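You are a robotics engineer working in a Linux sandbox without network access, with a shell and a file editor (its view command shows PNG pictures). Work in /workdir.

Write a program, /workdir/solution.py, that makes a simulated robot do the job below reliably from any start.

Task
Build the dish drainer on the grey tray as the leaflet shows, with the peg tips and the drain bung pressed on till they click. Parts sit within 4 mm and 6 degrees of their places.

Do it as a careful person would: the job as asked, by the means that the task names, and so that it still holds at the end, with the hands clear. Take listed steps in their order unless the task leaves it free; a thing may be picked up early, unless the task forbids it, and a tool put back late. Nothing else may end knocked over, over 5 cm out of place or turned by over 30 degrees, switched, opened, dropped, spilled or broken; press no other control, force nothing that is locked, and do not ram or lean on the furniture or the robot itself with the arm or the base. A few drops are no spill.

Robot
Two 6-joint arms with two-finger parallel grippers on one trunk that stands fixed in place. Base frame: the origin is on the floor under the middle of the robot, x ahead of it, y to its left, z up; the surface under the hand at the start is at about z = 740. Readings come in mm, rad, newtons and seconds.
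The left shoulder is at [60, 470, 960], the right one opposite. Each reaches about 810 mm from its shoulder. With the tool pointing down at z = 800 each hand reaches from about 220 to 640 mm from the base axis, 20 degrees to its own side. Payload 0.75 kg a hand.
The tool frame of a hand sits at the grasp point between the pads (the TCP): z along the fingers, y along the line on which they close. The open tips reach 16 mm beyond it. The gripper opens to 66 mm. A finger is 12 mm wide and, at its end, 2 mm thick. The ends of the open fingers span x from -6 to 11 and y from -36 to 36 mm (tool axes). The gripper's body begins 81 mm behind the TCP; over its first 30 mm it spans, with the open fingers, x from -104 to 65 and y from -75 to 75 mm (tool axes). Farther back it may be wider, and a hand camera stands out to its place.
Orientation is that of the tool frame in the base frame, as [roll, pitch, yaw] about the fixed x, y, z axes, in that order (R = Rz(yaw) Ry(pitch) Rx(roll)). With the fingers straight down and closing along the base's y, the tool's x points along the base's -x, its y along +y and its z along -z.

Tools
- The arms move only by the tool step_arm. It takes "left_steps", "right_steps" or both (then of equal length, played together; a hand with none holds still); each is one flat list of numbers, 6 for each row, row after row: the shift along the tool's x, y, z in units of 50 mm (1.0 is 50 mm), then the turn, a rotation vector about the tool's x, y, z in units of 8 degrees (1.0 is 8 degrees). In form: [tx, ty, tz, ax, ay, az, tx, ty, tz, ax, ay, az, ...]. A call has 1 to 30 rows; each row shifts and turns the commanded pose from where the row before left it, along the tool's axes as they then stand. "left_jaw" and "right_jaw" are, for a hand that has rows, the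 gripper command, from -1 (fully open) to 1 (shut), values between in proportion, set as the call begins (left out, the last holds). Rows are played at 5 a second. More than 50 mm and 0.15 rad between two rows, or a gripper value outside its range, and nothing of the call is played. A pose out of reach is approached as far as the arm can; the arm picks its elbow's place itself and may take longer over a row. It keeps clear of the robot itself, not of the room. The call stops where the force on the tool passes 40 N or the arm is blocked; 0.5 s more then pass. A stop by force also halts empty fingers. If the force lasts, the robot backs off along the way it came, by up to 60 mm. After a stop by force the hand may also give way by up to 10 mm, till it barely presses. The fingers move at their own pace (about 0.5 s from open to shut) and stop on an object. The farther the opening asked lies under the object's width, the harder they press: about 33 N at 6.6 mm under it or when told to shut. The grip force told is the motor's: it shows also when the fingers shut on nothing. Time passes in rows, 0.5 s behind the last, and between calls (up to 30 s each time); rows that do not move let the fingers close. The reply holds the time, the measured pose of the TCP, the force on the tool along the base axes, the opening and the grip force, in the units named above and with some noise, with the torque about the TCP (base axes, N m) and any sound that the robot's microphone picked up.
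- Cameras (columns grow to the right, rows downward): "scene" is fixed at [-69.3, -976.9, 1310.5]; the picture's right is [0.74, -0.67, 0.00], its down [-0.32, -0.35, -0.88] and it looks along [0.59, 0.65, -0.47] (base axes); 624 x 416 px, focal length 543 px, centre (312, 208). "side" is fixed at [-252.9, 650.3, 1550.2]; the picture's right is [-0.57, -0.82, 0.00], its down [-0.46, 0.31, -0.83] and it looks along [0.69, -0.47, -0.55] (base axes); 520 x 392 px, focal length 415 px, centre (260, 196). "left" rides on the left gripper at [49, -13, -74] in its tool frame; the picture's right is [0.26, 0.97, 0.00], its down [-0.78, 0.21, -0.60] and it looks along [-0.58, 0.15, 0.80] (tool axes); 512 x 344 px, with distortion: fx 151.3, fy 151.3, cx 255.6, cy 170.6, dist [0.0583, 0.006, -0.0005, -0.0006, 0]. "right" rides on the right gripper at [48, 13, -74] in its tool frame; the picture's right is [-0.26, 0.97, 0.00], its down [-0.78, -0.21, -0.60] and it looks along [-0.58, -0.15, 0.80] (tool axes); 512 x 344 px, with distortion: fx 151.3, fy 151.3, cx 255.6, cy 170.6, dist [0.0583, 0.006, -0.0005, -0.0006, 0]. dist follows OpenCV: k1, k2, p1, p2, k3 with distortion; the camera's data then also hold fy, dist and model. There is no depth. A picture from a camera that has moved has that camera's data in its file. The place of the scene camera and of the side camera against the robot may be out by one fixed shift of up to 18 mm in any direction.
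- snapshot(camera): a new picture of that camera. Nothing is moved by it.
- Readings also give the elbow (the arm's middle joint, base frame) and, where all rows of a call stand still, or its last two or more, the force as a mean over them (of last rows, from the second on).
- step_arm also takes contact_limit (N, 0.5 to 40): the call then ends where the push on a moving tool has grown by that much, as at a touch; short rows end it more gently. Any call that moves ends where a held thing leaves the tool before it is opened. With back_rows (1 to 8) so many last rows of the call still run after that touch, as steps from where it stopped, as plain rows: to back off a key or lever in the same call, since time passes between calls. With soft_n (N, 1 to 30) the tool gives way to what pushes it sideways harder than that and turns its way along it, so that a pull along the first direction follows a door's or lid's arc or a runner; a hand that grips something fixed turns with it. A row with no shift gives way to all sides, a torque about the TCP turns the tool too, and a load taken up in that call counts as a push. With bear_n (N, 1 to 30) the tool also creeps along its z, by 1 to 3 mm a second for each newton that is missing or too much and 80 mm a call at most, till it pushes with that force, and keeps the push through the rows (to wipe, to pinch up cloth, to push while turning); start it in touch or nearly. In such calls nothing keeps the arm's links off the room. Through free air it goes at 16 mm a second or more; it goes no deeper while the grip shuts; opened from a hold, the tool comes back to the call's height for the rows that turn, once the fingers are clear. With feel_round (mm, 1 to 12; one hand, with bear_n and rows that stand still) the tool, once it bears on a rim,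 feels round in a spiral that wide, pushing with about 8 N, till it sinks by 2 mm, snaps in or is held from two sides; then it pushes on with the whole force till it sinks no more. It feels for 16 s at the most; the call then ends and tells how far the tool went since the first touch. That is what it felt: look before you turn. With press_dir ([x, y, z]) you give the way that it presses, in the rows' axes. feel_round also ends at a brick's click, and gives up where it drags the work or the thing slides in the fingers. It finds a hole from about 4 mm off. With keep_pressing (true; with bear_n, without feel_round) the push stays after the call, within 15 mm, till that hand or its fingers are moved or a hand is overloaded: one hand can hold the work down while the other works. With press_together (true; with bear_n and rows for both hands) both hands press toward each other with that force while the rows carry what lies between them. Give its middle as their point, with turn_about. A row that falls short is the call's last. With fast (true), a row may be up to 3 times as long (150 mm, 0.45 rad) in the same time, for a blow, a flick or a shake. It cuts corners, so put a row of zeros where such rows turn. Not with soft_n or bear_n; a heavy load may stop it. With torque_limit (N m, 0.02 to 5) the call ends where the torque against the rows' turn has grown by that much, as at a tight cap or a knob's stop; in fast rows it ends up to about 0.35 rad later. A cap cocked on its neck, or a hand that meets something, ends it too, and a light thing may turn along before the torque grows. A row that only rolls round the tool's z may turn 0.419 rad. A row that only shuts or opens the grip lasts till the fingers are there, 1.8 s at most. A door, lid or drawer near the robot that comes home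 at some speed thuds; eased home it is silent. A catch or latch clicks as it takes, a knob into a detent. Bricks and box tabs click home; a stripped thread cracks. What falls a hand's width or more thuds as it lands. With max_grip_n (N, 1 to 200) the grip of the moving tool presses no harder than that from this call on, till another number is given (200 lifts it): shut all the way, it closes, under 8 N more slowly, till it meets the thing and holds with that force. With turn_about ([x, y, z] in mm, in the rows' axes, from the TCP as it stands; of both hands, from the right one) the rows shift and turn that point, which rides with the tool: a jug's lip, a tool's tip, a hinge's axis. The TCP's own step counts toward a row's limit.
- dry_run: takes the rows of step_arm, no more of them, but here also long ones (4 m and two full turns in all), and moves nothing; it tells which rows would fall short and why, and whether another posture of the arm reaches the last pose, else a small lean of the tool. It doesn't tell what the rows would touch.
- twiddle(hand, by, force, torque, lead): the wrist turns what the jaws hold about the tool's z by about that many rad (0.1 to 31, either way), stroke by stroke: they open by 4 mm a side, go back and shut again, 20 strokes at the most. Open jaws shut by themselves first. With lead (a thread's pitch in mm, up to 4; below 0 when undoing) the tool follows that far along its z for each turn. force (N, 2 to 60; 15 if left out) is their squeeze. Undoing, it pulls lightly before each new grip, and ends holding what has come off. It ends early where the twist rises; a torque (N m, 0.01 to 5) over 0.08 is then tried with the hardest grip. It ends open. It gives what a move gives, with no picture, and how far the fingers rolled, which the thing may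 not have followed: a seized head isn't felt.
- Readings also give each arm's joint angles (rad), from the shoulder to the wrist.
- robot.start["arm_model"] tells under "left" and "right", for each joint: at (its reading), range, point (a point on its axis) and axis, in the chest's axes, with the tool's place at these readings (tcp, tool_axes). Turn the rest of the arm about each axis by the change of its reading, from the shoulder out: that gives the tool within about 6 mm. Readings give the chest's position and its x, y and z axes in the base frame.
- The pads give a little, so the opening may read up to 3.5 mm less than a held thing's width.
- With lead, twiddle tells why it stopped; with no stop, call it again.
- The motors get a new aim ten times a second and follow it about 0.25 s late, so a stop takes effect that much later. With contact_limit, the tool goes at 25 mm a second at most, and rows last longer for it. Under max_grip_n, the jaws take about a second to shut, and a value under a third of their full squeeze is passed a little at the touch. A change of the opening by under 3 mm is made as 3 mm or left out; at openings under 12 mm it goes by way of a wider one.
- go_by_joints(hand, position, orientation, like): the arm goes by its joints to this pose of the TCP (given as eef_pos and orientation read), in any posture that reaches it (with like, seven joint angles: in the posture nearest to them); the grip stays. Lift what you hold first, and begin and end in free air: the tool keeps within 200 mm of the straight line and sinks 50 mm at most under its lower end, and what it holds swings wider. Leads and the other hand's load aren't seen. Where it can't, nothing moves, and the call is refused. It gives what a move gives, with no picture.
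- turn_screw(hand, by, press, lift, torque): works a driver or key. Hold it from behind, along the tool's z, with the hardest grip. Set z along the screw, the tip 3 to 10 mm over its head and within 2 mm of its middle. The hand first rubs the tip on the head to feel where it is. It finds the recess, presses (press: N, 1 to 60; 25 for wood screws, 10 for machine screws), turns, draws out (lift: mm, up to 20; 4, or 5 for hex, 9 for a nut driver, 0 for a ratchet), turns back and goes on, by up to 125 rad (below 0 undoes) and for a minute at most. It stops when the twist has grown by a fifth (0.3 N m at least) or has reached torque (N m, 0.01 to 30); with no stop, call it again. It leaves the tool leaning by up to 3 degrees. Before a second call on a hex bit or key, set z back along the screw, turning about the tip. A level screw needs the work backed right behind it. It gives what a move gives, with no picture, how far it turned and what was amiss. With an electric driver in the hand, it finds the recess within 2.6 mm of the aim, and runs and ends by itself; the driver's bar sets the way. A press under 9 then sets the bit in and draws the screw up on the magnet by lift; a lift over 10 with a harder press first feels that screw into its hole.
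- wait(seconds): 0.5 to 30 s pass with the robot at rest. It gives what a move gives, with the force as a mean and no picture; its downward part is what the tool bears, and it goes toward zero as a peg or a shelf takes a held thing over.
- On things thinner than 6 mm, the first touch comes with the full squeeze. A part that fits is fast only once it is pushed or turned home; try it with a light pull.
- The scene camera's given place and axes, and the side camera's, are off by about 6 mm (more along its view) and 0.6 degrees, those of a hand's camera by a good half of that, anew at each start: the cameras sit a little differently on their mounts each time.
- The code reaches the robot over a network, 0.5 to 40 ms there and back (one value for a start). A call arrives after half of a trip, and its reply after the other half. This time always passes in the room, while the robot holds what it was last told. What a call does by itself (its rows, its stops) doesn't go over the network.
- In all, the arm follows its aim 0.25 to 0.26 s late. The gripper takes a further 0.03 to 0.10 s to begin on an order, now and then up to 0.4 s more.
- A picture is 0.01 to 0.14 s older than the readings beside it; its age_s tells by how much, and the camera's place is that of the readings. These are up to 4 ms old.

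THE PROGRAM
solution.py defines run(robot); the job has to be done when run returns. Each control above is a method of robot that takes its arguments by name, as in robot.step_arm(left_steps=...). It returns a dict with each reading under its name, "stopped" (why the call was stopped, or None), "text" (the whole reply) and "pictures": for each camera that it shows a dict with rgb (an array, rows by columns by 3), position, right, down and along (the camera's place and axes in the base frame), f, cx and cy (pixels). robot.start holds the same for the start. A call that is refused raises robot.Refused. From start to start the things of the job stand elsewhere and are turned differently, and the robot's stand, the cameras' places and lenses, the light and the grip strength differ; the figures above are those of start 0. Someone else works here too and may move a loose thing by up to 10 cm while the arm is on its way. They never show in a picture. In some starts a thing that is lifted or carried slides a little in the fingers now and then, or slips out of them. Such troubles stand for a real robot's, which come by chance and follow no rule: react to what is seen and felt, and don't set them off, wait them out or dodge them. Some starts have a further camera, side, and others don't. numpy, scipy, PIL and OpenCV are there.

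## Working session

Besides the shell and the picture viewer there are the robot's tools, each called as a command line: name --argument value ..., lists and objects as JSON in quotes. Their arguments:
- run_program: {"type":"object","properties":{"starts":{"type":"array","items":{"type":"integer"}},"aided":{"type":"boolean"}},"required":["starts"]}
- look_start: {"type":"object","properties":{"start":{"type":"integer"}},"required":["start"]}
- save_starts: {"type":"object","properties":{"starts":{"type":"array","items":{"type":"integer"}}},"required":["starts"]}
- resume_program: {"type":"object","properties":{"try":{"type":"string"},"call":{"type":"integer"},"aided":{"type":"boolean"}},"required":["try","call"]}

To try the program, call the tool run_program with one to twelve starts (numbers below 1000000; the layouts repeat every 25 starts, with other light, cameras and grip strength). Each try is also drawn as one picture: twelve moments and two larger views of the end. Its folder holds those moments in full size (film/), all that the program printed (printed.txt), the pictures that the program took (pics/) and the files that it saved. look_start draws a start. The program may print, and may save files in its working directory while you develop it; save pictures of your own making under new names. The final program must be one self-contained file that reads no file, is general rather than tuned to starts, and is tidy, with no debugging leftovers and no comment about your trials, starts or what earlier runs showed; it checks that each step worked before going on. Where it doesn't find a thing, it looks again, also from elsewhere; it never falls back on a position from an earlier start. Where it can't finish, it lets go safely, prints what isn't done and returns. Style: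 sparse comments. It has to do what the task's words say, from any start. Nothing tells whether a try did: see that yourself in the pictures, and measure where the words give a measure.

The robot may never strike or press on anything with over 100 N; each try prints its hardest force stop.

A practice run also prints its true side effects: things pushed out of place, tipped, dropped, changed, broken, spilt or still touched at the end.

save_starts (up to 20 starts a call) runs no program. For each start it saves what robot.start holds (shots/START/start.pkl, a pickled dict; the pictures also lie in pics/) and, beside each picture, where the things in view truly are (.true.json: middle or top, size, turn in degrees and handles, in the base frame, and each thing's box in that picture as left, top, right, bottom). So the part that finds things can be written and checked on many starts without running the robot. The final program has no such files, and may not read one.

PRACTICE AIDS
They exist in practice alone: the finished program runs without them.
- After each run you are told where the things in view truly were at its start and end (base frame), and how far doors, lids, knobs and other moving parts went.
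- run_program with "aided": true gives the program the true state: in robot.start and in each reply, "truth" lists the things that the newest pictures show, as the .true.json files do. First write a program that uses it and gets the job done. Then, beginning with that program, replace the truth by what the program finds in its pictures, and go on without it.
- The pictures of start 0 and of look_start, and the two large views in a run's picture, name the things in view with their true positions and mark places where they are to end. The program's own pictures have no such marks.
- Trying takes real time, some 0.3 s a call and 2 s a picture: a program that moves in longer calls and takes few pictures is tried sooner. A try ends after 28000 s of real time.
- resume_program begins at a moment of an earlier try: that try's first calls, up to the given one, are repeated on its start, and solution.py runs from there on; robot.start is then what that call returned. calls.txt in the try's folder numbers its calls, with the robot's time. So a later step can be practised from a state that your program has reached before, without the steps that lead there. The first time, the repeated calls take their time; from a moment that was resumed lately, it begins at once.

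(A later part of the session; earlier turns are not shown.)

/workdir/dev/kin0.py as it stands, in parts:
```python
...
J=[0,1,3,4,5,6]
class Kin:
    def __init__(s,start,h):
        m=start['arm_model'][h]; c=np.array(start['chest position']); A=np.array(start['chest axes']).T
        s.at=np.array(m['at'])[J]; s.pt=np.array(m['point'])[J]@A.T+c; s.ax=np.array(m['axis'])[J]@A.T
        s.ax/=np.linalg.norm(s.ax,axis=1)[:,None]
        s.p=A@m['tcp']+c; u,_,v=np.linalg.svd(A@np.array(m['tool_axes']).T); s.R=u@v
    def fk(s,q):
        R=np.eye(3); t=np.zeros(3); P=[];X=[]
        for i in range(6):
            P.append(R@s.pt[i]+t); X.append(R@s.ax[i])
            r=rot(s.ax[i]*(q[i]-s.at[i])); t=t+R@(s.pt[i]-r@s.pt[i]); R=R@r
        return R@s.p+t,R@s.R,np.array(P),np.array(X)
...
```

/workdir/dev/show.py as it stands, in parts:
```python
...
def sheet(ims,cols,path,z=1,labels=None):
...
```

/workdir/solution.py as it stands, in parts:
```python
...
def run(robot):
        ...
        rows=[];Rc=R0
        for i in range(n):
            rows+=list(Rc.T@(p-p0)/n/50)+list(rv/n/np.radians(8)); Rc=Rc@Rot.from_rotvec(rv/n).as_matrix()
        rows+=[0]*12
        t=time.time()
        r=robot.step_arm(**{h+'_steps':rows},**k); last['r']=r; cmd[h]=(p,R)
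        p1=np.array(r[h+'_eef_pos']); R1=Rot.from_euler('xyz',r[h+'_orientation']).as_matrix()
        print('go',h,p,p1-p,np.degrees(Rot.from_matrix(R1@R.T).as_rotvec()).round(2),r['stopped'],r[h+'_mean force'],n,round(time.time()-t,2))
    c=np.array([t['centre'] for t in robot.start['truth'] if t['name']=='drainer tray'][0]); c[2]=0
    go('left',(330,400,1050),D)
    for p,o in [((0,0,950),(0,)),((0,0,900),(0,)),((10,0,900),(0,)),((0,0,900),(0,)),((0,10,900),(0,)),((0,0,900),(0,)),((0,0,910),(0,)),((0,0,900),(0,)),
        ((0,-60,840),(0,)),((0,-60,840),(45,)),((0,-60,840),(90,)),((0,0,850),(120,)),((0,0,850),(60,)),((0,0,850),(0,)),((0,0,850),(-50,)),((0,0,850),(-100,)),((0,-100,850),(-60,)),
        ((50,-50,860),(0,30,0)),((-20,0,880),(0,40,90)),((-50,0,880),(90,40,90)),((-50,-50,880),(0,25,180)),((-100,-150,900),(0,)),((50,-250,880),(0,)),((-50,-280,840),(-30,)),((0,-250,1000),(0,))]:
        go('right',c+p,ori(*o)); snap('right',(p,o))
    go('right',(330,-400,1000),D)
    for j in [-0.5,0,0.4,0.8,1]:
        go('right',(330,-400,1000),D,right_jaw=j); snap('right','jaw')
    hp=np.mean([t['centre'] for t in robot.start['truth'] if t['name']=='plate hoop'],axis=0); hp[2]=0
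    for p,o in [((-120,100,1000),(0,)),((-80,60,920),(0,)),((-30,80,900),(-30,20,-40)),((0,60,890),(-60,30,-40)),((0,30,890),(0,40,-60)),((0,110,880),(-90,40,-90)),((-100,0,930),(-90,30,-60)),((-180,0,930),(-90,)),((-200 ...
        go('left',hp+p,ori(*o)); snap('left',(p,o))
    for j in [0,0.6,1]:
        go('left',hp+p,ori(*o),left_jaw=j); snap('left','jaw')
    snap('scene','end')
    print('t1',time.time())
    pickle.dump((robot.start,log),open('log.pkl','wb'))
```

```bash
cd /workdir
cat > dev/core0.py <<'EOF'
import numpy as np, cv2, pickle
from scipy.spatial.transform import Rotation as Rot
np.set_printoptions(precision=2,suppress=True,linewidth=170)
EX,EY,EZ=np.eye(3)
def rot(v): return cv2.Rodrigues(np.asarray(v,float))[0]
def rotvec(R): return Rot.from_matrix(R).as_rotvec()
def unit(v): return v/np.maximum(np.linalg.norm(v,axis=-1,keepdims=True),1e-9)
def pose(p=(0,0,0),R=np.eye(3)):
    T=np.eye(4); T[:3,:3]=R; T[:3,3]=p; return T
def flat(x,y,z,yaw): return pose((x,y,z),rot(EZ*yaw))
inv=np.linalg.inv
def apply(T,P): return P@T[:3,:3].T+T[:3,3]
def nudge(T,d): return pose(T[:3,3]+d[:3],rot(d[3:])@T[:3,:3])
class Shape:
    def __init__(s): s.rows=[]; s.rods=[]; s.boxes=[]; s.tags=[]
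    def edge(s,P,T,n1,n2,step,tag):
        P=np.atleast_2d(P); s.rows.append(np.hstack([P,*[np.broadcast_to(v,P.shape) for v in (T,n1,n2)],np.full((len(P),1),step)])); s.tags+=[tag]*len(P)
    def line(s,a,b,n1,n2,tag,n):
        a,b=np.array(a,float),np.array(b,float); t=(np.arange(n)[:,None]+.5)/n
        s.edge(a+(b-a)*t,unit(b-a),n1,n2,np.linalg.norm(b-a)/n,tag)
    def ring(s,c,r,up,side,tag,n=16,arc=(0,2*np.pi)):
        a=arc[0]+(np.arange(n)+.5)/n*(arc[1]-arc[0]); d=np.c_[np.cos(a),np.sin(a),0*a]
        n1=EZ*up if up else d*side; n2=d*side if side else n1
        s.edge(np.array(c)+r*d,np.cross(EZ,d),n1,n2,r*(arc[1]-arc[0])/n,tag)
    def rod(s,a,b,r,tag,n,r2=None): s.rods.append((np.array(a,float),np.array(b,float),r,r if r2 is None else r2,tag,n))
    def box(s,lo,hi,tag,ns):
        lo,hi=np.array(lo,float),np.array(hi,float); s.boxes.append((lo,hi)); E=np.eye(3)
        for k in range(3):
            i,j=(k+1)%3,(k+2)%3
            for si in (-1,1):
                for sj in (-1,1):
                    a=lo.copy(); a[i]=(lo,hi)[si>0][i]; a[j]=(lo,hi)[sj>0][j]; b=a.copy(); b[k]=hi[k]
                    s.line(a,b,E[i]*si,E[j]*sj,tag+('' if k==2 else '.top' if a[2]==hi[2] else '.foot'),ns[k])
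    def slab(s,hx,hy,r,z,up,side,tag,n=(40,30,5)):
        for sx,sy,a in ((1,1,0),(-1,1,1),(-1,-1,2),(1,-1,3)):
            s.ring((sx*(hx-r),sy*(hy-r),z),r,up,side,tag+'.c',n[2],(a*np.pi/2,(a+1)*np.pi/2))
        for g in (-1,1):
            for a,b,d,m in (((r-hx,g*hy,z),(hx-r,g*hy,z),EY*g,n[0]),((g*hx,r-hy,z),(g*hx,hy-r,z),EX*g,n[1])):
                n1=EZ*up if up else d*side; s.line(a,b,n1,d*side if side else n1,tag,m)
    def samples(s,eye):
        A=np.vstack(s.rows) if s.rows else np.zeros((0,13)); v=unit(eye-A[:,:3])
        ok=np.maximum((v*A[:,6:9]).sum(1),(v*A[:,9:12]).sum(1))>0.05
        P=[A[:,:3]];T=[A[:,3:6]];S=[A[:,12]];O=[ok];tags=list(s.tags)
        for a,b,r,r2,tag,n in s.rods:
            if not n: continue
            ax=unit(b-a); e=eye-a; e=e-ax*(e@ax); D=np.linalg.norm(e); e/=D; w=np.cross(ax,e); c=min(r/D,1); t=(np.arange(n)[:,None]+.5)/n
            for g in (-1,1):
                d=e*c+g*w*np.sqrt(1-c*c); p0,p1=a+r*d,b+r2*d
                P.append(p0+(p1-p0)*t); T.append(np.tile(unit(p1-p0),(n,1))); S.append(np.full(n,np.linalg.norm(b-a)/n)); O.append(np.full(n,c<.9)); tags+=[tag]*n
        return np.vstack(P),np.vstack(T),np.concatenate(S),np.concatenate(O),np.array(tags)
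    def hides(s,eye,P,grow=-0.3):
        d=P-eye; L=np.linalg.norm(d,axis=1); d=d/L[:,None]; hid=np.zeros(len(P),bool)
        for lo,hi in s.boxes:
            q=1/np.where(abs(d)<1e-9,1e-9,d); t0,t1=(lo-grow-eye)*q,(hi+grow-eye)*q
            a,b=np.minimum(t0,t1).max(1),np.maximum(t0,t1).min(1); hid|=(a<b)&(b>0)&(a<L-.5)
        for a,b,r,r2,_,_ in s.rods:
            h=np.linalg.norm(b-a); ax=(b-a)/h; e=eye-a; ez=e@ax; dz=d@ax; dz=np.where(abs(dz)<1e-9,1e-9,dz)
            A=np.maximum(1-dz*dz,1e-9); B=d@e-dz*ez; disc=B*B-A*(e@e-ez*ez-(min(r,r2)+grow)**2); sq=np.sqrt(np.maximum(disc,0))
            z0,z1=(-grow-ez)/dz,(h+grow-ez)/dz
            t0,t1=np.maximum((-B-sq)/A,np.minimum(z0,z1)),np.minimum((-B+sq)/A,np.maximum(z0,z1))
            hid|=(disc>0)&(t0<t1)&(t1>0)&(t0<L-.5)
        return hid
G0=dict(floor=4,rimz=12,rimw=3,rimr=16,pin_r=4,pin_r2=2.8,pin_z=17,hx0=-140,hx1=70,hy0=-77,hy1=20,px=120,py=80,ring_x=113,ring_y=-55,ring_r=33,ring_ri=29.5,ring_z=16,
 boss_x=121,boss_y=30,boss_r=8,boss_ri=4,boss_z=12,rh_x=105,rh_r=4.7,rs_r=3.4,ph_x=120,ph_r=4.8,ps_x=85,ps_r=6.4,
 ho_x0=-150,ho_x1=68,ho_y=110,ho_z=22,hoop_w=48.5,hoop_z=88,hoop_c=22,hoop_r=3,mat_x0=-255,mat_x1=80,mat_y0=-745,mat_y1=130,mat_r=10,mat_z=0,
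 tip_r=10,tip_z=13,tip_r2=8,cup_ri=25,str_t=3,str_r=4,knob_r=8,knob_z=77)
def build(G):
    g=type('g',(),G); M={}
    s=M['drainer tray']=Shape()
    s.slab(160,110,g.rimr,0,0,1,'tray.foot'); s.slab(160,110,g.rimr,g.rimz,1,1,'tray.top'); s.slab(160-g.rimw,110-g.rimw,g.rimr-g.rimw,g.rimz,1,-1,'tray.in')
    s.boxes.append((np.array([-155,-105,0]),np.array([155,105,g.floor])))
    for x,y in [(g.hx0,g.hy0),(g.hx1,g.hy0),(g.hx0,g.hy1),(g.hx1,g.hy1),(-g.px,g.py),(g.px,g.py)]:
        s.rod((x,y,g.floor),(x,y,g.pin_z),g.pin_r,'pin',4); s.ring((x,y,22),g.pin_r2,1,1,'pin.top',10); s.ring((x,y,g.floor),g.pin_r,0,1,'pin.foot',10)
    s.ring((g.ring_x,g.ring_y,g.ring_z),g.ring_r,1,1,'ring',60); s.ring((g.ring_x,g.ring_y,g.ring_z),g.ring_ri,1,-1,'ring.in',60); s.ring((g.ring_x,g.ring_y,g.floor),g.ring_r,0,1,'ring.foot',60)
    s.ring((g.boss_x,g.boss_y,g.boss_z),g.boss_r,1,1,'boss',20); s.ring((g.boss_x,g.boss_y,g.boss_z),g.boss_ri,1,0,'boss.in',14);s.ring((g.boss_x,g.boss_y,g.floor),g.boss_r,0,1,'boss.foot',20)
    s=M['hoop rail']=Shape(); s.box((-115,-11,0),(115,11,22),'rail',(40,4,4))
    for x in (-g.rh_x,g.rh_x): s.ring((x,0,22),g.rh_r,1,0,'rail.pinhole')
    for x in np.arange(-85,86,34): s.ring((x,0,22),g.rs_r,1,0,'rail.hole',12)
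    s=M['peg rail']=Shape(); s.box((-130,-13,0),(130,13,24),'prail',(44,5,4))
    for x in (-g.ph_x,g.ph_x): s.ring((x,0,24),g.ph_r,1,0,'prail.pinhole')
    for x in (-g.ps_x,0,g.ps_x): s.ring((x,0,24),g.ps_r,1,0,'prail.hole',20)
    s=M['holder']=Shape(); s.box((g.ho_x0,-g.ho_y,0),(g.ho_x1,g.ho_y,g.ho_z),'holder',(40,40,4))
    s=M['mat']=Shape(); hx,hy=(g.mat_x1-g.mat_x0)/2,(g.mat_y1-g.mat_y0)/2
    s.slab(hx,hy,g.mat_r,g.mat_z,1,1,'mat',(50,130,3))
    for r in s.rows: r[:,:2]+=[g.mat_x0+hx,g.mat_y0+hy]
    s=M['plate hoop']=Shape(); pts=[(g.hoop_w,0)]+[(g.hoop_w-g.hoop_c+g.hoop_c*np.cos(a),g.hoop_z-g.hoop_c+g.hoop_c*np.sin(a)) for a in np.linspace(0,np.pi/2,5)]
    pts=pts+[(-y,z) for y,z in pts[::-1]]
    for i,(a,b) in enumerate(zip(pts,pts[1:])): s.rod((0,*a),(0,*b),g.hoop_r,'hoop.leg' if i in(0,10) else 'hoop.bar' if i==5 else 'hoop.bend',14 if i in(0,5,10) else 2)
    s=M['glass peg']=Shape(); s.rod((0,0,0),(0,0,117),6,'peg',24); s.ring((0,0,118),5.2,1,1,'peg.top')
    s=M['peg tip']=Shape(); s.rod((0,0,0),(0,0,g.tip_z),g.tip_r,'tip',4); s.rod((0,0,g.tip_z),(0,0,18),g.tip_r2,'tip.up',0); s.ring((0,0,0),g.tip_r,-1,1,'tip.foot',20); s.ring((0,0,g.tip_z),g.tip_r,1,1,'tip.sh',20); s.ring((0,0,18),g.tip_r2,1,1,'tip.top',20)
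    s=M['cutlery cup']=Shape(); s.rod((0,0,0),(0,0,72),28,'cup',14); s.ring((0,0,0),28,-1,1,'cup.foot',40); s.ring((0,0,72),28,1,1,'cup.top',40); s.ring((0,0,72),g.cup_ri,1,0,'cup.in',40)
    s=M['lift out strainer']=Shape(); s.rod((0,0,0),(0,0,g.str_t),24,'str',0); s.ring((0,0,g.str_t),24,1,1,'str.disc',40); s.rod((0,0,g.str_t),(0,0,g.knob_z),g.str_r,'str.stem',14); s.rod((0,0,g.knob_z),(0,0,88),g.knob_r,'str.knob',4)
    return M
class View:
    def __init__(s,pic):
        s.rgb=pic['rgb']; s.f,s.c=pic['f'],np.array([pic['cx'],pic['cy']]); s.k=np.array(pic.get('dist',np.zeros(5)),float)
        R=np.c_[pic['right'],pic['down'],pic['along']]; u,_,v=np.linalg.svd(R); s.T=pose(pic['position'],u@v); s.T0=s.T.copy()
        s.img=cv2.GaussianBlur(np.log(s.rgb.astype(np.float32)+40),(0,0),0.6); s.mask=np.ones(s.rgb.shape[:2],bool)
    def project(s,P,T=None):
        Q=apply(inv(s.T if T is None else T),P); z=np.maximum(Q[:,2],1e-3); x,y=np.clip(Q[:,0]/z,-5,5),np.clip(Q[:,1]/z,-5,5); r=x*x+y*y; k1,k2,p1,p2,_=s.k; g=1+r*(k1+r*k2)
        return np.c_[x*g+2*p1*x*y+p2*(r+2*x*x),y*g+p1*(r+2*y*y)+2*p2*x*y]*s.f+s.c
    def inside(s,u):
        h,w=s.mask.shape; ok=(u[:,0]>3)&(u[:,0]<w-4)&(u[:,1]>3)&(u[:,1]<h-4); i=np.clip(np.rint(u),0,[w-1,h-1]).astype(int); return ok&s.mask[i[:,1],i[:,0]]
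    def edges(s,u,t,reach):
        n=np.c_[-t[:,1],t[:,0]]; o=np.arange(-reach-1,reach+1.01,.5); prof=0
        for a in (-.8,0,.8):
            q=(u[:,None]+n[:,None]*o[None,:,None]+t[:,None]*a).astype(np.float32); prof=prof+cv2.remap(s.img,q[...,0],q[...,1],cv2.INTER_CUBIC,borderMode=cv2.BORDER_REPLICATE)/3
        g=prof[:,2:]-prof[:,:-2]; m=g.mean(2,keepdims=True); return o[1:-1],np.sqrt(m[...,0]**2+2*((g-m)**2).sum(2))
def visible(v,scene,M):
    out=[]
    for name,T in scene:
        P,Tn,S,ok,tags=M[name].samples(apply(inv(T),v.T[:3,3])); W=apply(T,P); u=v.project(W); ok=ok&v.inside(u)&(apply(inv(v.T),W)[:,2]>20)
        for n2,T2 in scene:
            if ok.any():
                I=inv(T2); ok[ok]&=~M[n2].hides(apply(I,v.T[:3,3]),apply(I,W[ok]))
        t=v.project(W+Tn@T[:3,:3].T*.1)-u; l=np.linalg.norm(t,axis=1)*10
        out.append((W,u,unit(t),np.minimum(l*S/3,1),ok,tags))
    return [np.concatenate(x) for x in zip(*out)]
def match(v,u,t,reach,sig):
    o,e=v.edges(u,t,reach); pk=np.zeros_like(e); pk[:,1:-1]=(e[:,1:-1]>=e[:,:-2])&(e[:,1:-1]>e[:,2:])
    st=e/(e+.06); k=np.argmax(pk*st*st*np.exp(-.5*(o/sig)**2),1); i=np.arange(len(k)); k=np.clip(k,1,len(o)-2)
    a,b,c=e[i,k-1],e[i,k],e[i,k+1]; d=o[k]+.25*np.clip((a-c)/np.minimum(a-2*b+c,-1e-6),-1,1)
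    return d,pk[i,k]*st[i,k]**2
def camjac(v,W,u,t):
    n=np.c_[-t[:,1],t[:,0]]; e=np.array([.1,.1,.1,1e-3,1e-3,1e-3])
    return np.stack([((v.project(W,nudge(v.T,np.eye(6)[k]*e[k]))-u)*n).sum(1)/e[k] for k in range(6)],1)
def fitcam(v,scene,M,sigs=(8,6,4,3,2,2,1.5,1,1,1)):
    for sg in sigs:
        W,u,t,w,ok,tags=visible(v,scene,M); W,u,t,w=W[ok],u[ok],t[ok],w[ok]
        d,q=match(v,u,t,int(2.5*sg+1),sg); J=camjac(v,W,u,t); x=np.zeros(6)
        for _ in range(4):
            ww=w*q/(1+((d-J@x)/(sg*.6))**2)**2; x=np.linalg.solve((J.T*ww)@J+np.diag([.01]*3+[300]*3),(J.T*ww)@d)
        v.T=nudge(v.T,x)
    return (w*q*(abs(d)<.7)).sum()/w.sum()
def draw(v,scene,M,z=3):
    im=cv2.resize(v.rgb,None,fx=z,fy=z,interpolation=cv2.INTER_CUBIC); W,u,t,w,ok,tags=visible(v,scene,M)
    for p in u[ok]: cv2.circle(im,tuple(np.rint(((p+.5)*z-.5)*8).astype(int)),7,(255,0,255),-1,cv2.LINE_AA,3)
    return im
def truth_scene(things):
    sc=[(t['name'],flat(*t['centre'][:2],t['foot_top_z'][0],np.radians(t['yaw']))) for t in things]
    hp=[t for t in things if t['name']=='plate hoop']; H=flat(*np.mean([t['centre'][:2] for t in hp],0),750,np.radians(hp[0]['yaw']+90))
    return sc+[('holder',H),('mat',H)]
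def fingermask(views):
    m=np.max([v.rgb.max(2) for v in views],0)<np.percentile(np.max([v.rgb.max(2) for v in views],0),60)*.55
    return cv2.dilate(m.astype(np.uint8),np.ones((9,9)))==0
EOF
cat > dev/t1.py <<'EOF'
import sys; sys.path.insert(0,'dev')
from core0 import *; from show import sheet
M=build(G0); allv=[]
for st in (0,3,5):
    start,log=pickle.load(open(f'runs/004_start{st}/log.pkl','rb'))
    for h,sub in (('right',log[:25]),('left',log[30:39])):
        vs=[View(l[2]) for l in sub]; mk=fingermask(vs); D=None
        for v,l in zip(vs,sub):
            v.mask=mk; v.r=l[3]; v.h=h; v.st=st; v.scene=truth_scene(l[3]['truth'] if len(l[3]['truth'])==16 else start['truth'])
            best=None; rng=np.random.default_rng(0)
            for k in range(10 if D is None else 2):
                v.T=nudge(v.T0,np.r_[0,0,0,rng.normal(0,.03,3)*(k>0)]) if D is None or k else v.T0@D
                s=fitcam(v,v.scene,M)
                if best is None or s>best[0]: best=(s,v.T)
            v.T=best[1]; v.s=best[0]
            if v.s>.2: D=inv(v.T0)@v.T
            print(st,h,round(v.s,2),v.T[:3,3]-v.T0[:3,3],np.degrees(rotvec(v.T[:3,:3]@v.T0[:3,:3].T))) if st==0 else 0
            allv.append(v)
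pickle.dump(allv,open('dev/views.pkl','wb'))
print([round(v.s,2) for v in allv])
sheet([draw(allv[i],allv[i].scene,M,2) for i in (10,24,26,32)],2,'dev/v/a.png')
EOF
time python3 dev/t1.py
```

```text
0 right 0.24 [11.43  6.1   1.43] [-2.27  1.84  0.13]
0 right 0.24 [21.32  9.92  0.9 ] [-2.6   1.69 -0.38]
0 right 0.29 [18.56  7.35 -4.21] [-3.01 -0.07  2.26]
0 right 0.32 [ 5.18  4.49 -8.65] [-3.18 -2.36  4.79]
0 right 0.3 [ 4.1   3.36 -8.66] [-3.07 -2.38  4.89]
0 right 0.31 [ 1.69  3.89 -9.34] [-3.12 -3.15  4.91]
0 right 0.32 [ 3.97  4.74 -9.12] [-3.17 -2.4   4.88]
0 right 0.32 [ 3.27  4.27 -9.08] [-3.19 -2.73  4.87]
0 right 0.34 [ 0.81  6.07 -2.17] [-2.76 -2.16  5.72]
0 right 0.15 [ 4.9   3.38 -1.11] [-1.   -1.02  6.07]
0 right 0.16 [ 4.25  3.52 -4.19] [ 1.13 -1.65  6.79]
0 right 0.16 [-9.99  1.29 -4.31] [ 1.36 -3.93  4.91]
0 right 0.17 [ 13.31 -12.12  -6.08] [ 2.09 -0.42  7.93]
0 right 0.28 [ 5.23  7.9  -7.42] [-3.31 -2.09  4.69]
0 right 0.35 [ 0.14  2.33 -4.1 ] [-2.7  -1.37  6.  ]
0 right 0.41 [-4.78  2.6  -5.86] [-2.96 -2.45  5.67]
0 right 0.34 [5.06 6.36 3.42] [-2.15 -1.48  4.88]
0 right 0.36 [-3.2   3.68 -4.51] [-3.26 -3.63  6.75]
0 right 0.12 [16.18  5.34  2.25] [-1.16  2.34  3.45]
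0 right 0.21 [-0.31 -7.66 -3.87] [-0.95 -0.88  4.11]
0 right 0.35 [-0.39  4.1  -4.15] [-1.53 -2.02  5.01]
0 right 0.43 [-1.16 -2.89 -2.9 ] [-2.38 -2.17  6.19]
0 right 0.44 [-3.4   3.23 -4.97] [-4.56 -2.31  5.58]
0 right 0.47 [-2.45 -1.61 -3.89] [-3.33 -1.21  6.55]
0 right 0.46 [-2.83 -1.06 -4.53] [-3.82 -1.87  4.64]
0 left 0.35 [-0.25 -3.15  8.69] [ 1.75  0.55 -2.08]
0 left 0.37 [-2.41 -1.66  5.23] [ 1.44 -0.36 -2.56]
0 left 0.43 [-3.39  0.74  4.08] [ 2.21 -1.19 -2.82]
0 left 0.43 [-2.73  0.85  4.32] [ 2.52 -1.69 -2.46]
0 left 0.39 [-5.3   0.55  0.53] [ 1.76 -1.85 -2.52]
0 left 0.41 [-2.57  2.74  1.38] [ 1.19 -3.91 -2.63]
0 left 0.42 [0.65 1.45 3.85] [ 1.49 -1.55 -2.67]
0 left 0.44 [2.37 0.14 5.45] [ 1.   -0.91 -2.78]
0 left 0.36 [-4.59 -0.16  5.49] [ 1.07 -0.97 -2.17]
[np.float64(0.24), np.float64(0.24), np.float64(0.29), np.float64(0.32), np.float64(0.3), np.float64(0.31), np.float64(0.32), np.float64(0.32), np.float64(0.34), np.float64(0.15), np.float64(0.16), np.float64(0.16), np.float64(0.17), np.float64(0.28), np.float64(0.35), np.float64(0.41), np.float64(0.34), np.float64(0.36), np.float64(0.12), np.float64(0.21), np.float64(0.35), np.float64(0.43), np.float64(0.44), np.float64(0.47), np.float64(0.46), np.float64(0.35), np.float64(0.37), np.float64(0.43), np.float64(0.43), np.float64(0.39), np.float64(0.41), np.float64(0.42), np.float64(0.44), np.float64(0.36), np.float64(0.3), np.float64(0.27), np.float64(0.25), np.float64(0.24), np.float64(0.25), np.float64(0.25), np.float64(0.25), np.float64(0.25), np.float64(0.24), np.float64(0.2), np.float64(0.21), np.float64(0.2), np.float64(0.23), np.float64(0.23), np.float64(0.32), np.float64(0.28), np.float64(0.29), np.float64(0.33), np.float64(0.21), np.float64(0.25), np.float64(0.23), np.float64(0.29), np.float64(0.32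), np.float64(0.33), np.float64(0.37), np.float64(0.33), np.float64(0.27), np.float64(0.23), np.float64(0.17), np.float64(0.27), np.float64(0.25), np.float64(0.25), np.float64(0.23), np.float64(0.27), np.float64(0.31), np.float64(0.32), np.float64(0.32), np.float64(0.31), np.float64(0.31), np.float64(0.31), np.float64(0.3), np.float64(0.31), np.float64(0.28), np.float64(0.2), np.float64(0.22), np.float64(0.21), np.float64(0.29), np.float64(0.28), np.float64(0.37), np.float64(0.39), np.float64(0.35), np.float64(0.38), np.float64(0.27), np.float64(0.31), np.float64(0.31), np.float64(0.4), np.float64(0.42), np.float64(0.45), np.float64(0.42), np.float64(0.26), np.float64(0.21), np.float64(0.26), np.float64(0.2), np.float64(0.3), np.float64(0.24), np.float64(0.26), np.float64(0.23), np.float64(0.21)]
real	3m35.415s
user	3m29.077s
sys	0m7.174s
```

View /workdir/dev/v/a.png

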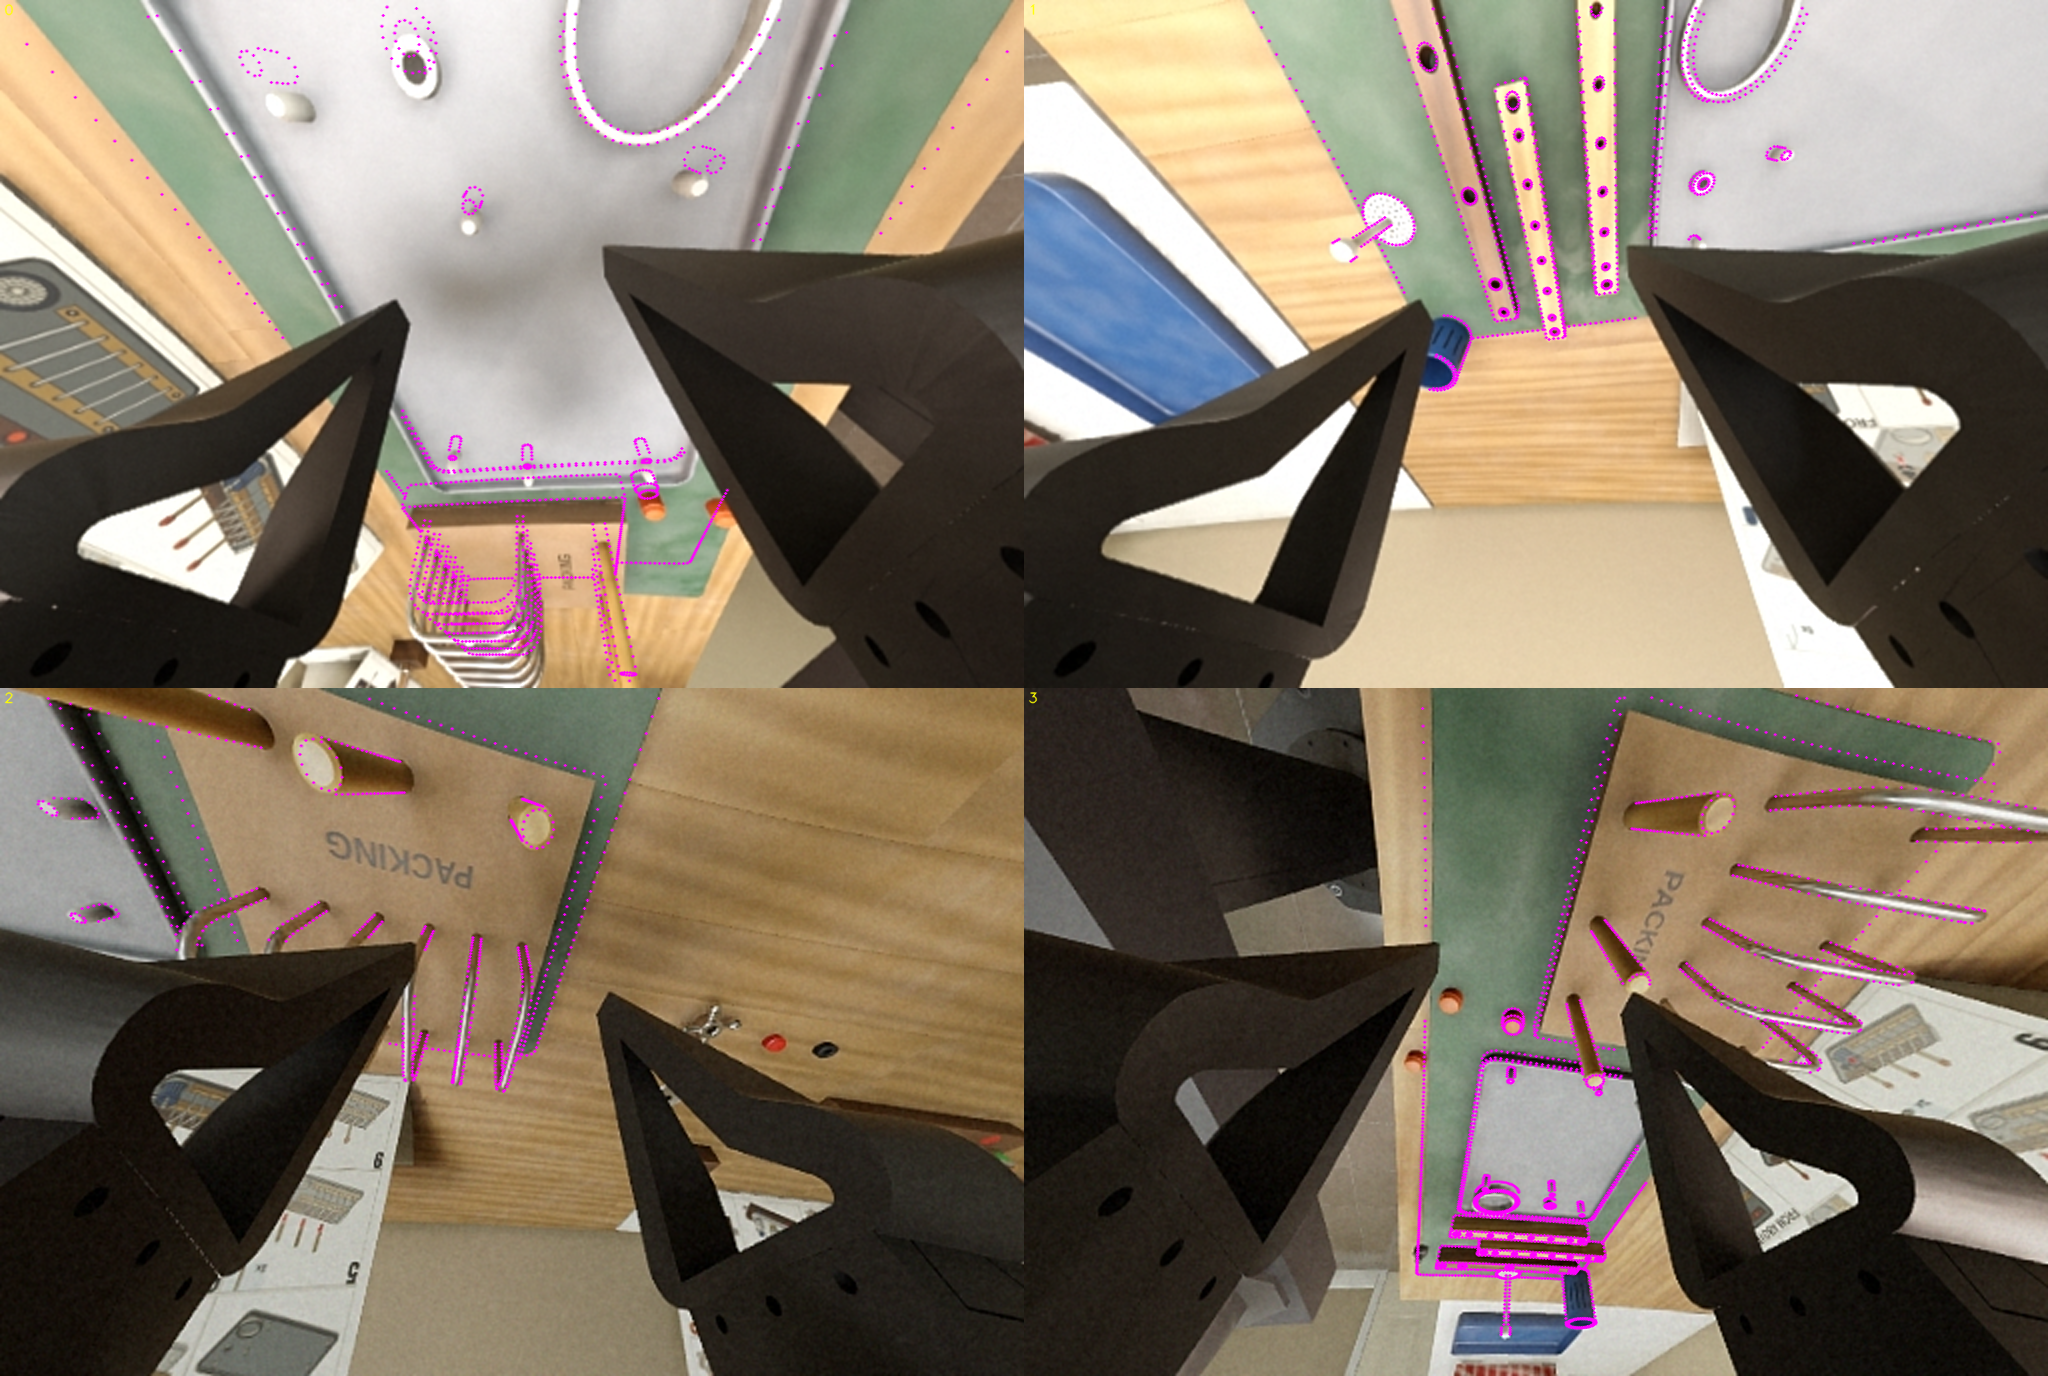

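```bash
cd /workdir; cat >> dev/core0.py <<'EOF'
def hidden(eye,W,scene,M,grow=-.3):
    d=W-eye; L=np.linalg.norm(d,axis=1); d=d/L[:,None]; hid=np.zeros(len(W),bool); rods=[]
    for name,T in scene:
        s=M[name]; I=inv(T)
        for lo,hi in s.boxes:
            e=apply(I,eye); q=1/(d@T[:3,:3]+1e-9); t0,t1=(lo-grow-e)*q,(hi+grow-e)*q
            a,b=np.minimum(t0,t1).max(1),np.maximum(t0,t1).min(1); hid|=(a<b)&(b>0)&(a<L-.5)
        if s.rods:
            if not hasattr(s,'ra'): s.ra=np.array([np.r_[a,b,min(r,r2)] for a,b,r,r2,_,_ in s.rods])
            rods.append(np.c_[apply(T,s.ra[:,:3]),apply(T,s.ra[:,3:6]),s.ra[:,6]])
    R=np.vstack(rods); h=np.linalg.norm(R[:,3:6]-R[:,:3],axis=1); ax=(R[:,3:6]-R[:,:3])/h[:,None]; e=eye-R[:,:3]; ez=(e*ax).sum(1); ep=e-ax*ez[:,None]
    dz=d@ax.T; B=d@ep.T; A=1-dz*dz; disc=B*B-A*((ep*ep).sum(1)-(R[:,6]+grow)**2); i,j=np.nonzero(disc>0)
    dz,B,A,sq=dz[i,j]+1e-9,B[i,j],A[i,j]+1e-9,np.sqrt(disc[i,j]); z0,z1=(-grow-ez[j])/dz,(h[j]+grow-ez[j])/dz
    t0,t1=np.maximum((-B-sq)/A,np.minimum(z0,z1)),np.minimum((-B+sq)/A,np.maximum(z0,z1)); hid[i[(t0<t1)&(t1>0)&(t0<L[i]-.5)]]=True
    return hid
def rawsamples(v,scene,M):
    out=[]
    for name,T in scene:
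        P,Tn,S,ok,tags=M[name].samples(apply(inv(T),v.T[:3,3])); out.append((apply(T,P),Tn@T[:3,:3].T,S,ok,tags))
    return [np.concatenate(x) for x in zip(*out)]
def visible(v,scene,M):
    W,Tn,S,ok,tags=rawsamples(v,scene,M); u=v.project(W); ok=ok&v.inside(u)&(apply(inv(v.T),W)[:,2]>20)
    ok[ok]&=~hidden(v.T[:3,3],W[ok],scene,M); t=v.project(W+Tn*.1)-u
    return W,u,unit(t),np.minimum(np.linalg.norm(t,axis=1)*10*S/3,1),ok,tags
def fitcam(v,scene,M,sigs=(8,6,4,3,2,2,1.5,1,1,1)):
    for i,sg in enumerate(sigs):
        if i%4==0:
            W,u,t,w,ok,tags=visible(v,scene,M); W,t,w=W[ok],t[ok],w[ok]
        u=v.project(W); d,q=match(v,u,t,int(2.5*sg+1),sg); J=camjac(v,W,u,t); x=np.zeros(6)
        for _ in range(4):
            ww=w*q/(1+((d-J@x)/(sg*.6))**2)**2; x=np.linalg.solve((J.T*ww)@J+np.diag([.01]*3+[300]*3),(J.T*ww)@d)
        v.T=nudge(v.T,x)
    return (w*q*(abs(d)<.7)).sum()/w.sum()
EOF
cat > dev/t2.py <<'EOF'
import sys; sys.path.insert(0,'dev')
from core0 import *; from show import sheet
from kin0 import Kin,J as JI
from scipy.optimize import least_squares
G=dict(G0); G.update(ho_y=105,ho_x0=-148,ring_r=32.5,ring_ri=29)
V=pickle.load(open('dev/views.pkl','rb'))
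def refit_chain(M):
  for st in (0,3,5):
    start,_=pickle.load(open(f'runs/004_start{st}/log.pkl','rb'))
    for h in ('right','left'):
        K=Kin(start,h); vs=[v for v in V if v.st==st and v.h==h]
        def pred(x,v):
            q=np.array(v.r[h+'_joint angles'])[JI]; p,R,_,_=K.fk(q); p2,R2,_,_=K.fk(q+x[:6]); return pose(p2,R2)@nudge(np.eye(4),x[6:])@inv(pose(p,R))@v.T0
        def res(x):
            o=[x/np.r_[[.05]*6,[3]*3,[.01]*3]]
            for v in vs: P=pred(x,v); o.append(np.r_[(P[:3,3]-v.T[:3,3])/2,rotvec(P[:3,:3]@v.T[:3,:3].T)/.01]*min(1,v.s/.35)**2)
            return np.concatenate(o)
        x=least_squares(res,np.zeros(12),loss='soft_l1').x; print(st,h,np.degrees(x[:6]),x[6:9],np.degrees(x[9:]))
        for v in vs:
            s0=fitcam(v,v.scene,M,(2,1.5,1,1)); T=v.T; v.T=pred(x,v); s1=fitcam(v,v.scene,M,(5,4,3,2,1.5,1,1))
            if s0>s1: v.T=T
            v.s=max(s0,s1)
def ba(G,sg):
    M=build(G); keys=list(G); Ms=[]
    for k in keys:
        G2=dict(G); G2[k]+=.1; M2=build(G2)
        ch=[n for n in M if not np.array_equal(M[n].samples(np.array([300,200,300.]))[0],M2[n].samples(np.array([300,200,300.]))[0])]; Ms.append((M2,ch))
    H=np.eye(len(keys))*.3; b=np.zeros(len(keys)); stats={}
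    for v in V[::1]:
        if v.s<.24: continue
        W,u,t,w,ok,tags=visible(v,v.scene,M); n=np.c_[-t[:,1],t[:,0]]; Jg=np.zeros((len(W),len(keys))); off=0
        for name,T in v.scene:
            e=apply(inv(T),v.T[:3,3]); m=len(M[name].samples(e)[0]); sl=slice(off,off+m); off+=m
            if not ok[sl].any(): continue
            for k,(M2,ch) in enumerate(Ms):
                if name in ch: Jg[sl,k]=((v.project(apply(T,M2[name].samples(e)[0]))-u[sl])*n[sl]).sum(1)/.1
        W,u,t,w,Jg,tags=W[ok],u[ok],t[ok],w[ok],Jg[ok],tags[ok]; d,q=match(v,u,t,int(2.5*sg+1),sg); Jc=camjac(v,W,u,t); ww=w*q/(1+(d/(sg*.7))**2)**2
        A=(Jc.T*ww)@Jc+np.diag([.01]*3+[300]*3); B=(Jc.T*ww)@Jg; Ai=inv(A)
        H+=(Jg.T*ww)@Jg-B.T@Ai@B; b+=(Jg.T*ww)@d-B.T@Ai@((Jc.T*ww)@d)
    x=np.linalg.solve(H,b); return {k:round(G[k]+x[i]*1.3,2) for i,k in enumerate(keys)}
if __name__=='__main__':
    for it,sg in enumerate((4,4,3,3,2,2,1.5,1.5)):
        if it%3==0: refit_chain(build(G))
        else:
            M=build(G)
            for v in V: v.s=fitcam(v,v.scene,M,(2,1.5,1,1))
        G=ba(G,sg); print(it,np.mean([v.s for v in V]))
    print({k:float(x) for k,x in G.items()}); pickle.dump((G,V),open('dev/views2.pkl','wb'))
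    M=build(G); sheet([draw(V[i],V[i].scene,M,2) for i in (10,34+9,26,68+18)],2,'dev/v/a.png')
EOF
time OMP_NUM_THREADS=1 python3 dev/t2.py | tail -9
```

```text
0 right [ 1.538 -0.563  0.931 -3.902 -1.681 -2.297] [-2.595  2.759  2.742] [ 0.111 -0.261 -0.072]
0 left [ 0.335  0.264 -0.719 -1.167  0.642 -2.208] [ 1.121 -1.296 -2.275] [-0.317  0.151  0.071]
3 right [ 0.246  0.082 -0.234 -1.099 -0.164  1.499] [ 6.006 -0.159 -4.897] [ 0.068 -0.154  0.054]
3 left [-0.003 -1.58   2.065  1.299 -2.587 -0.664] [-0.016 -0.804  2.47 ] [-0.055 -0.068  0.026]
5 right [ 0.088  0.41  -0.731 -0.043  1.009 -2.585] [ 1.499 -1.525  1.489] [-0.235  0.075 -0.077]
5 left [ 0.704 -0.244  0.227 -1.741 -0.379  2.795] [ 1.304 -0.455  0.476] [-0.398 -0.073 -0.081]
6 0.44211722749605603
7 0.4418307452707829
{'floor': 3.43, 'rimz': 10.82, 'rimw': 0.13, 'rimr': 14.88, 'pin_r': 3.92, 'pin_r2': 3.05, 'pin_z': 17.0, 'hx0': -140.34, 'hx1': 68.09, 'hy0': -75.29, 'hy1': 20.38, 'px': 118.19, 'py': 80.33, 'ring_x': 118.13, 'ring_y': -59.03, 'ring_r': 30.74, 'ring_ri': 30.74, 'ring_z': 14.71, 'boss_x': 121.81, 'boss_y': 27.75, 'boss_r': 6.13, 'boss_ri': 3.09, 'boss_z': 10.7, 'rh_x': 103.76, 'rh_r': 4.38, 'rs_r': 2.77, 'ph_x': 117.85, 'ph_r': 4.44, 'ps_x': 84.91, 'ps_r': 5.5, 'ho_x0': -147.07, 'ho_x1': 65.37, 'ho_y': 103.43, 'ho_z': 21.35, 'hoop_w': 47.86, 'hoop_z': 88.7, 'hoop_c': 24.17, 'hoop_r': 2.66, 'mat_x0': -250.31, 'mat_x1': 80.05, 'mat_y0': -751.78, 'mat_y1': 129.68, 'mat_r': 14.42, 'mat_z': -2.17, 'tip_r': 9.73, 'tip_z': 9.71, 'tip_r2': 9.25, 'cup_ri': 24.58, 'str_t': 3.41, 'str_r': 3.85, 'knob_r': 8.15, 'knob_z': 77.0}
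real	3m48.306s
user	3m39.220s
sys	0m9.350s
```

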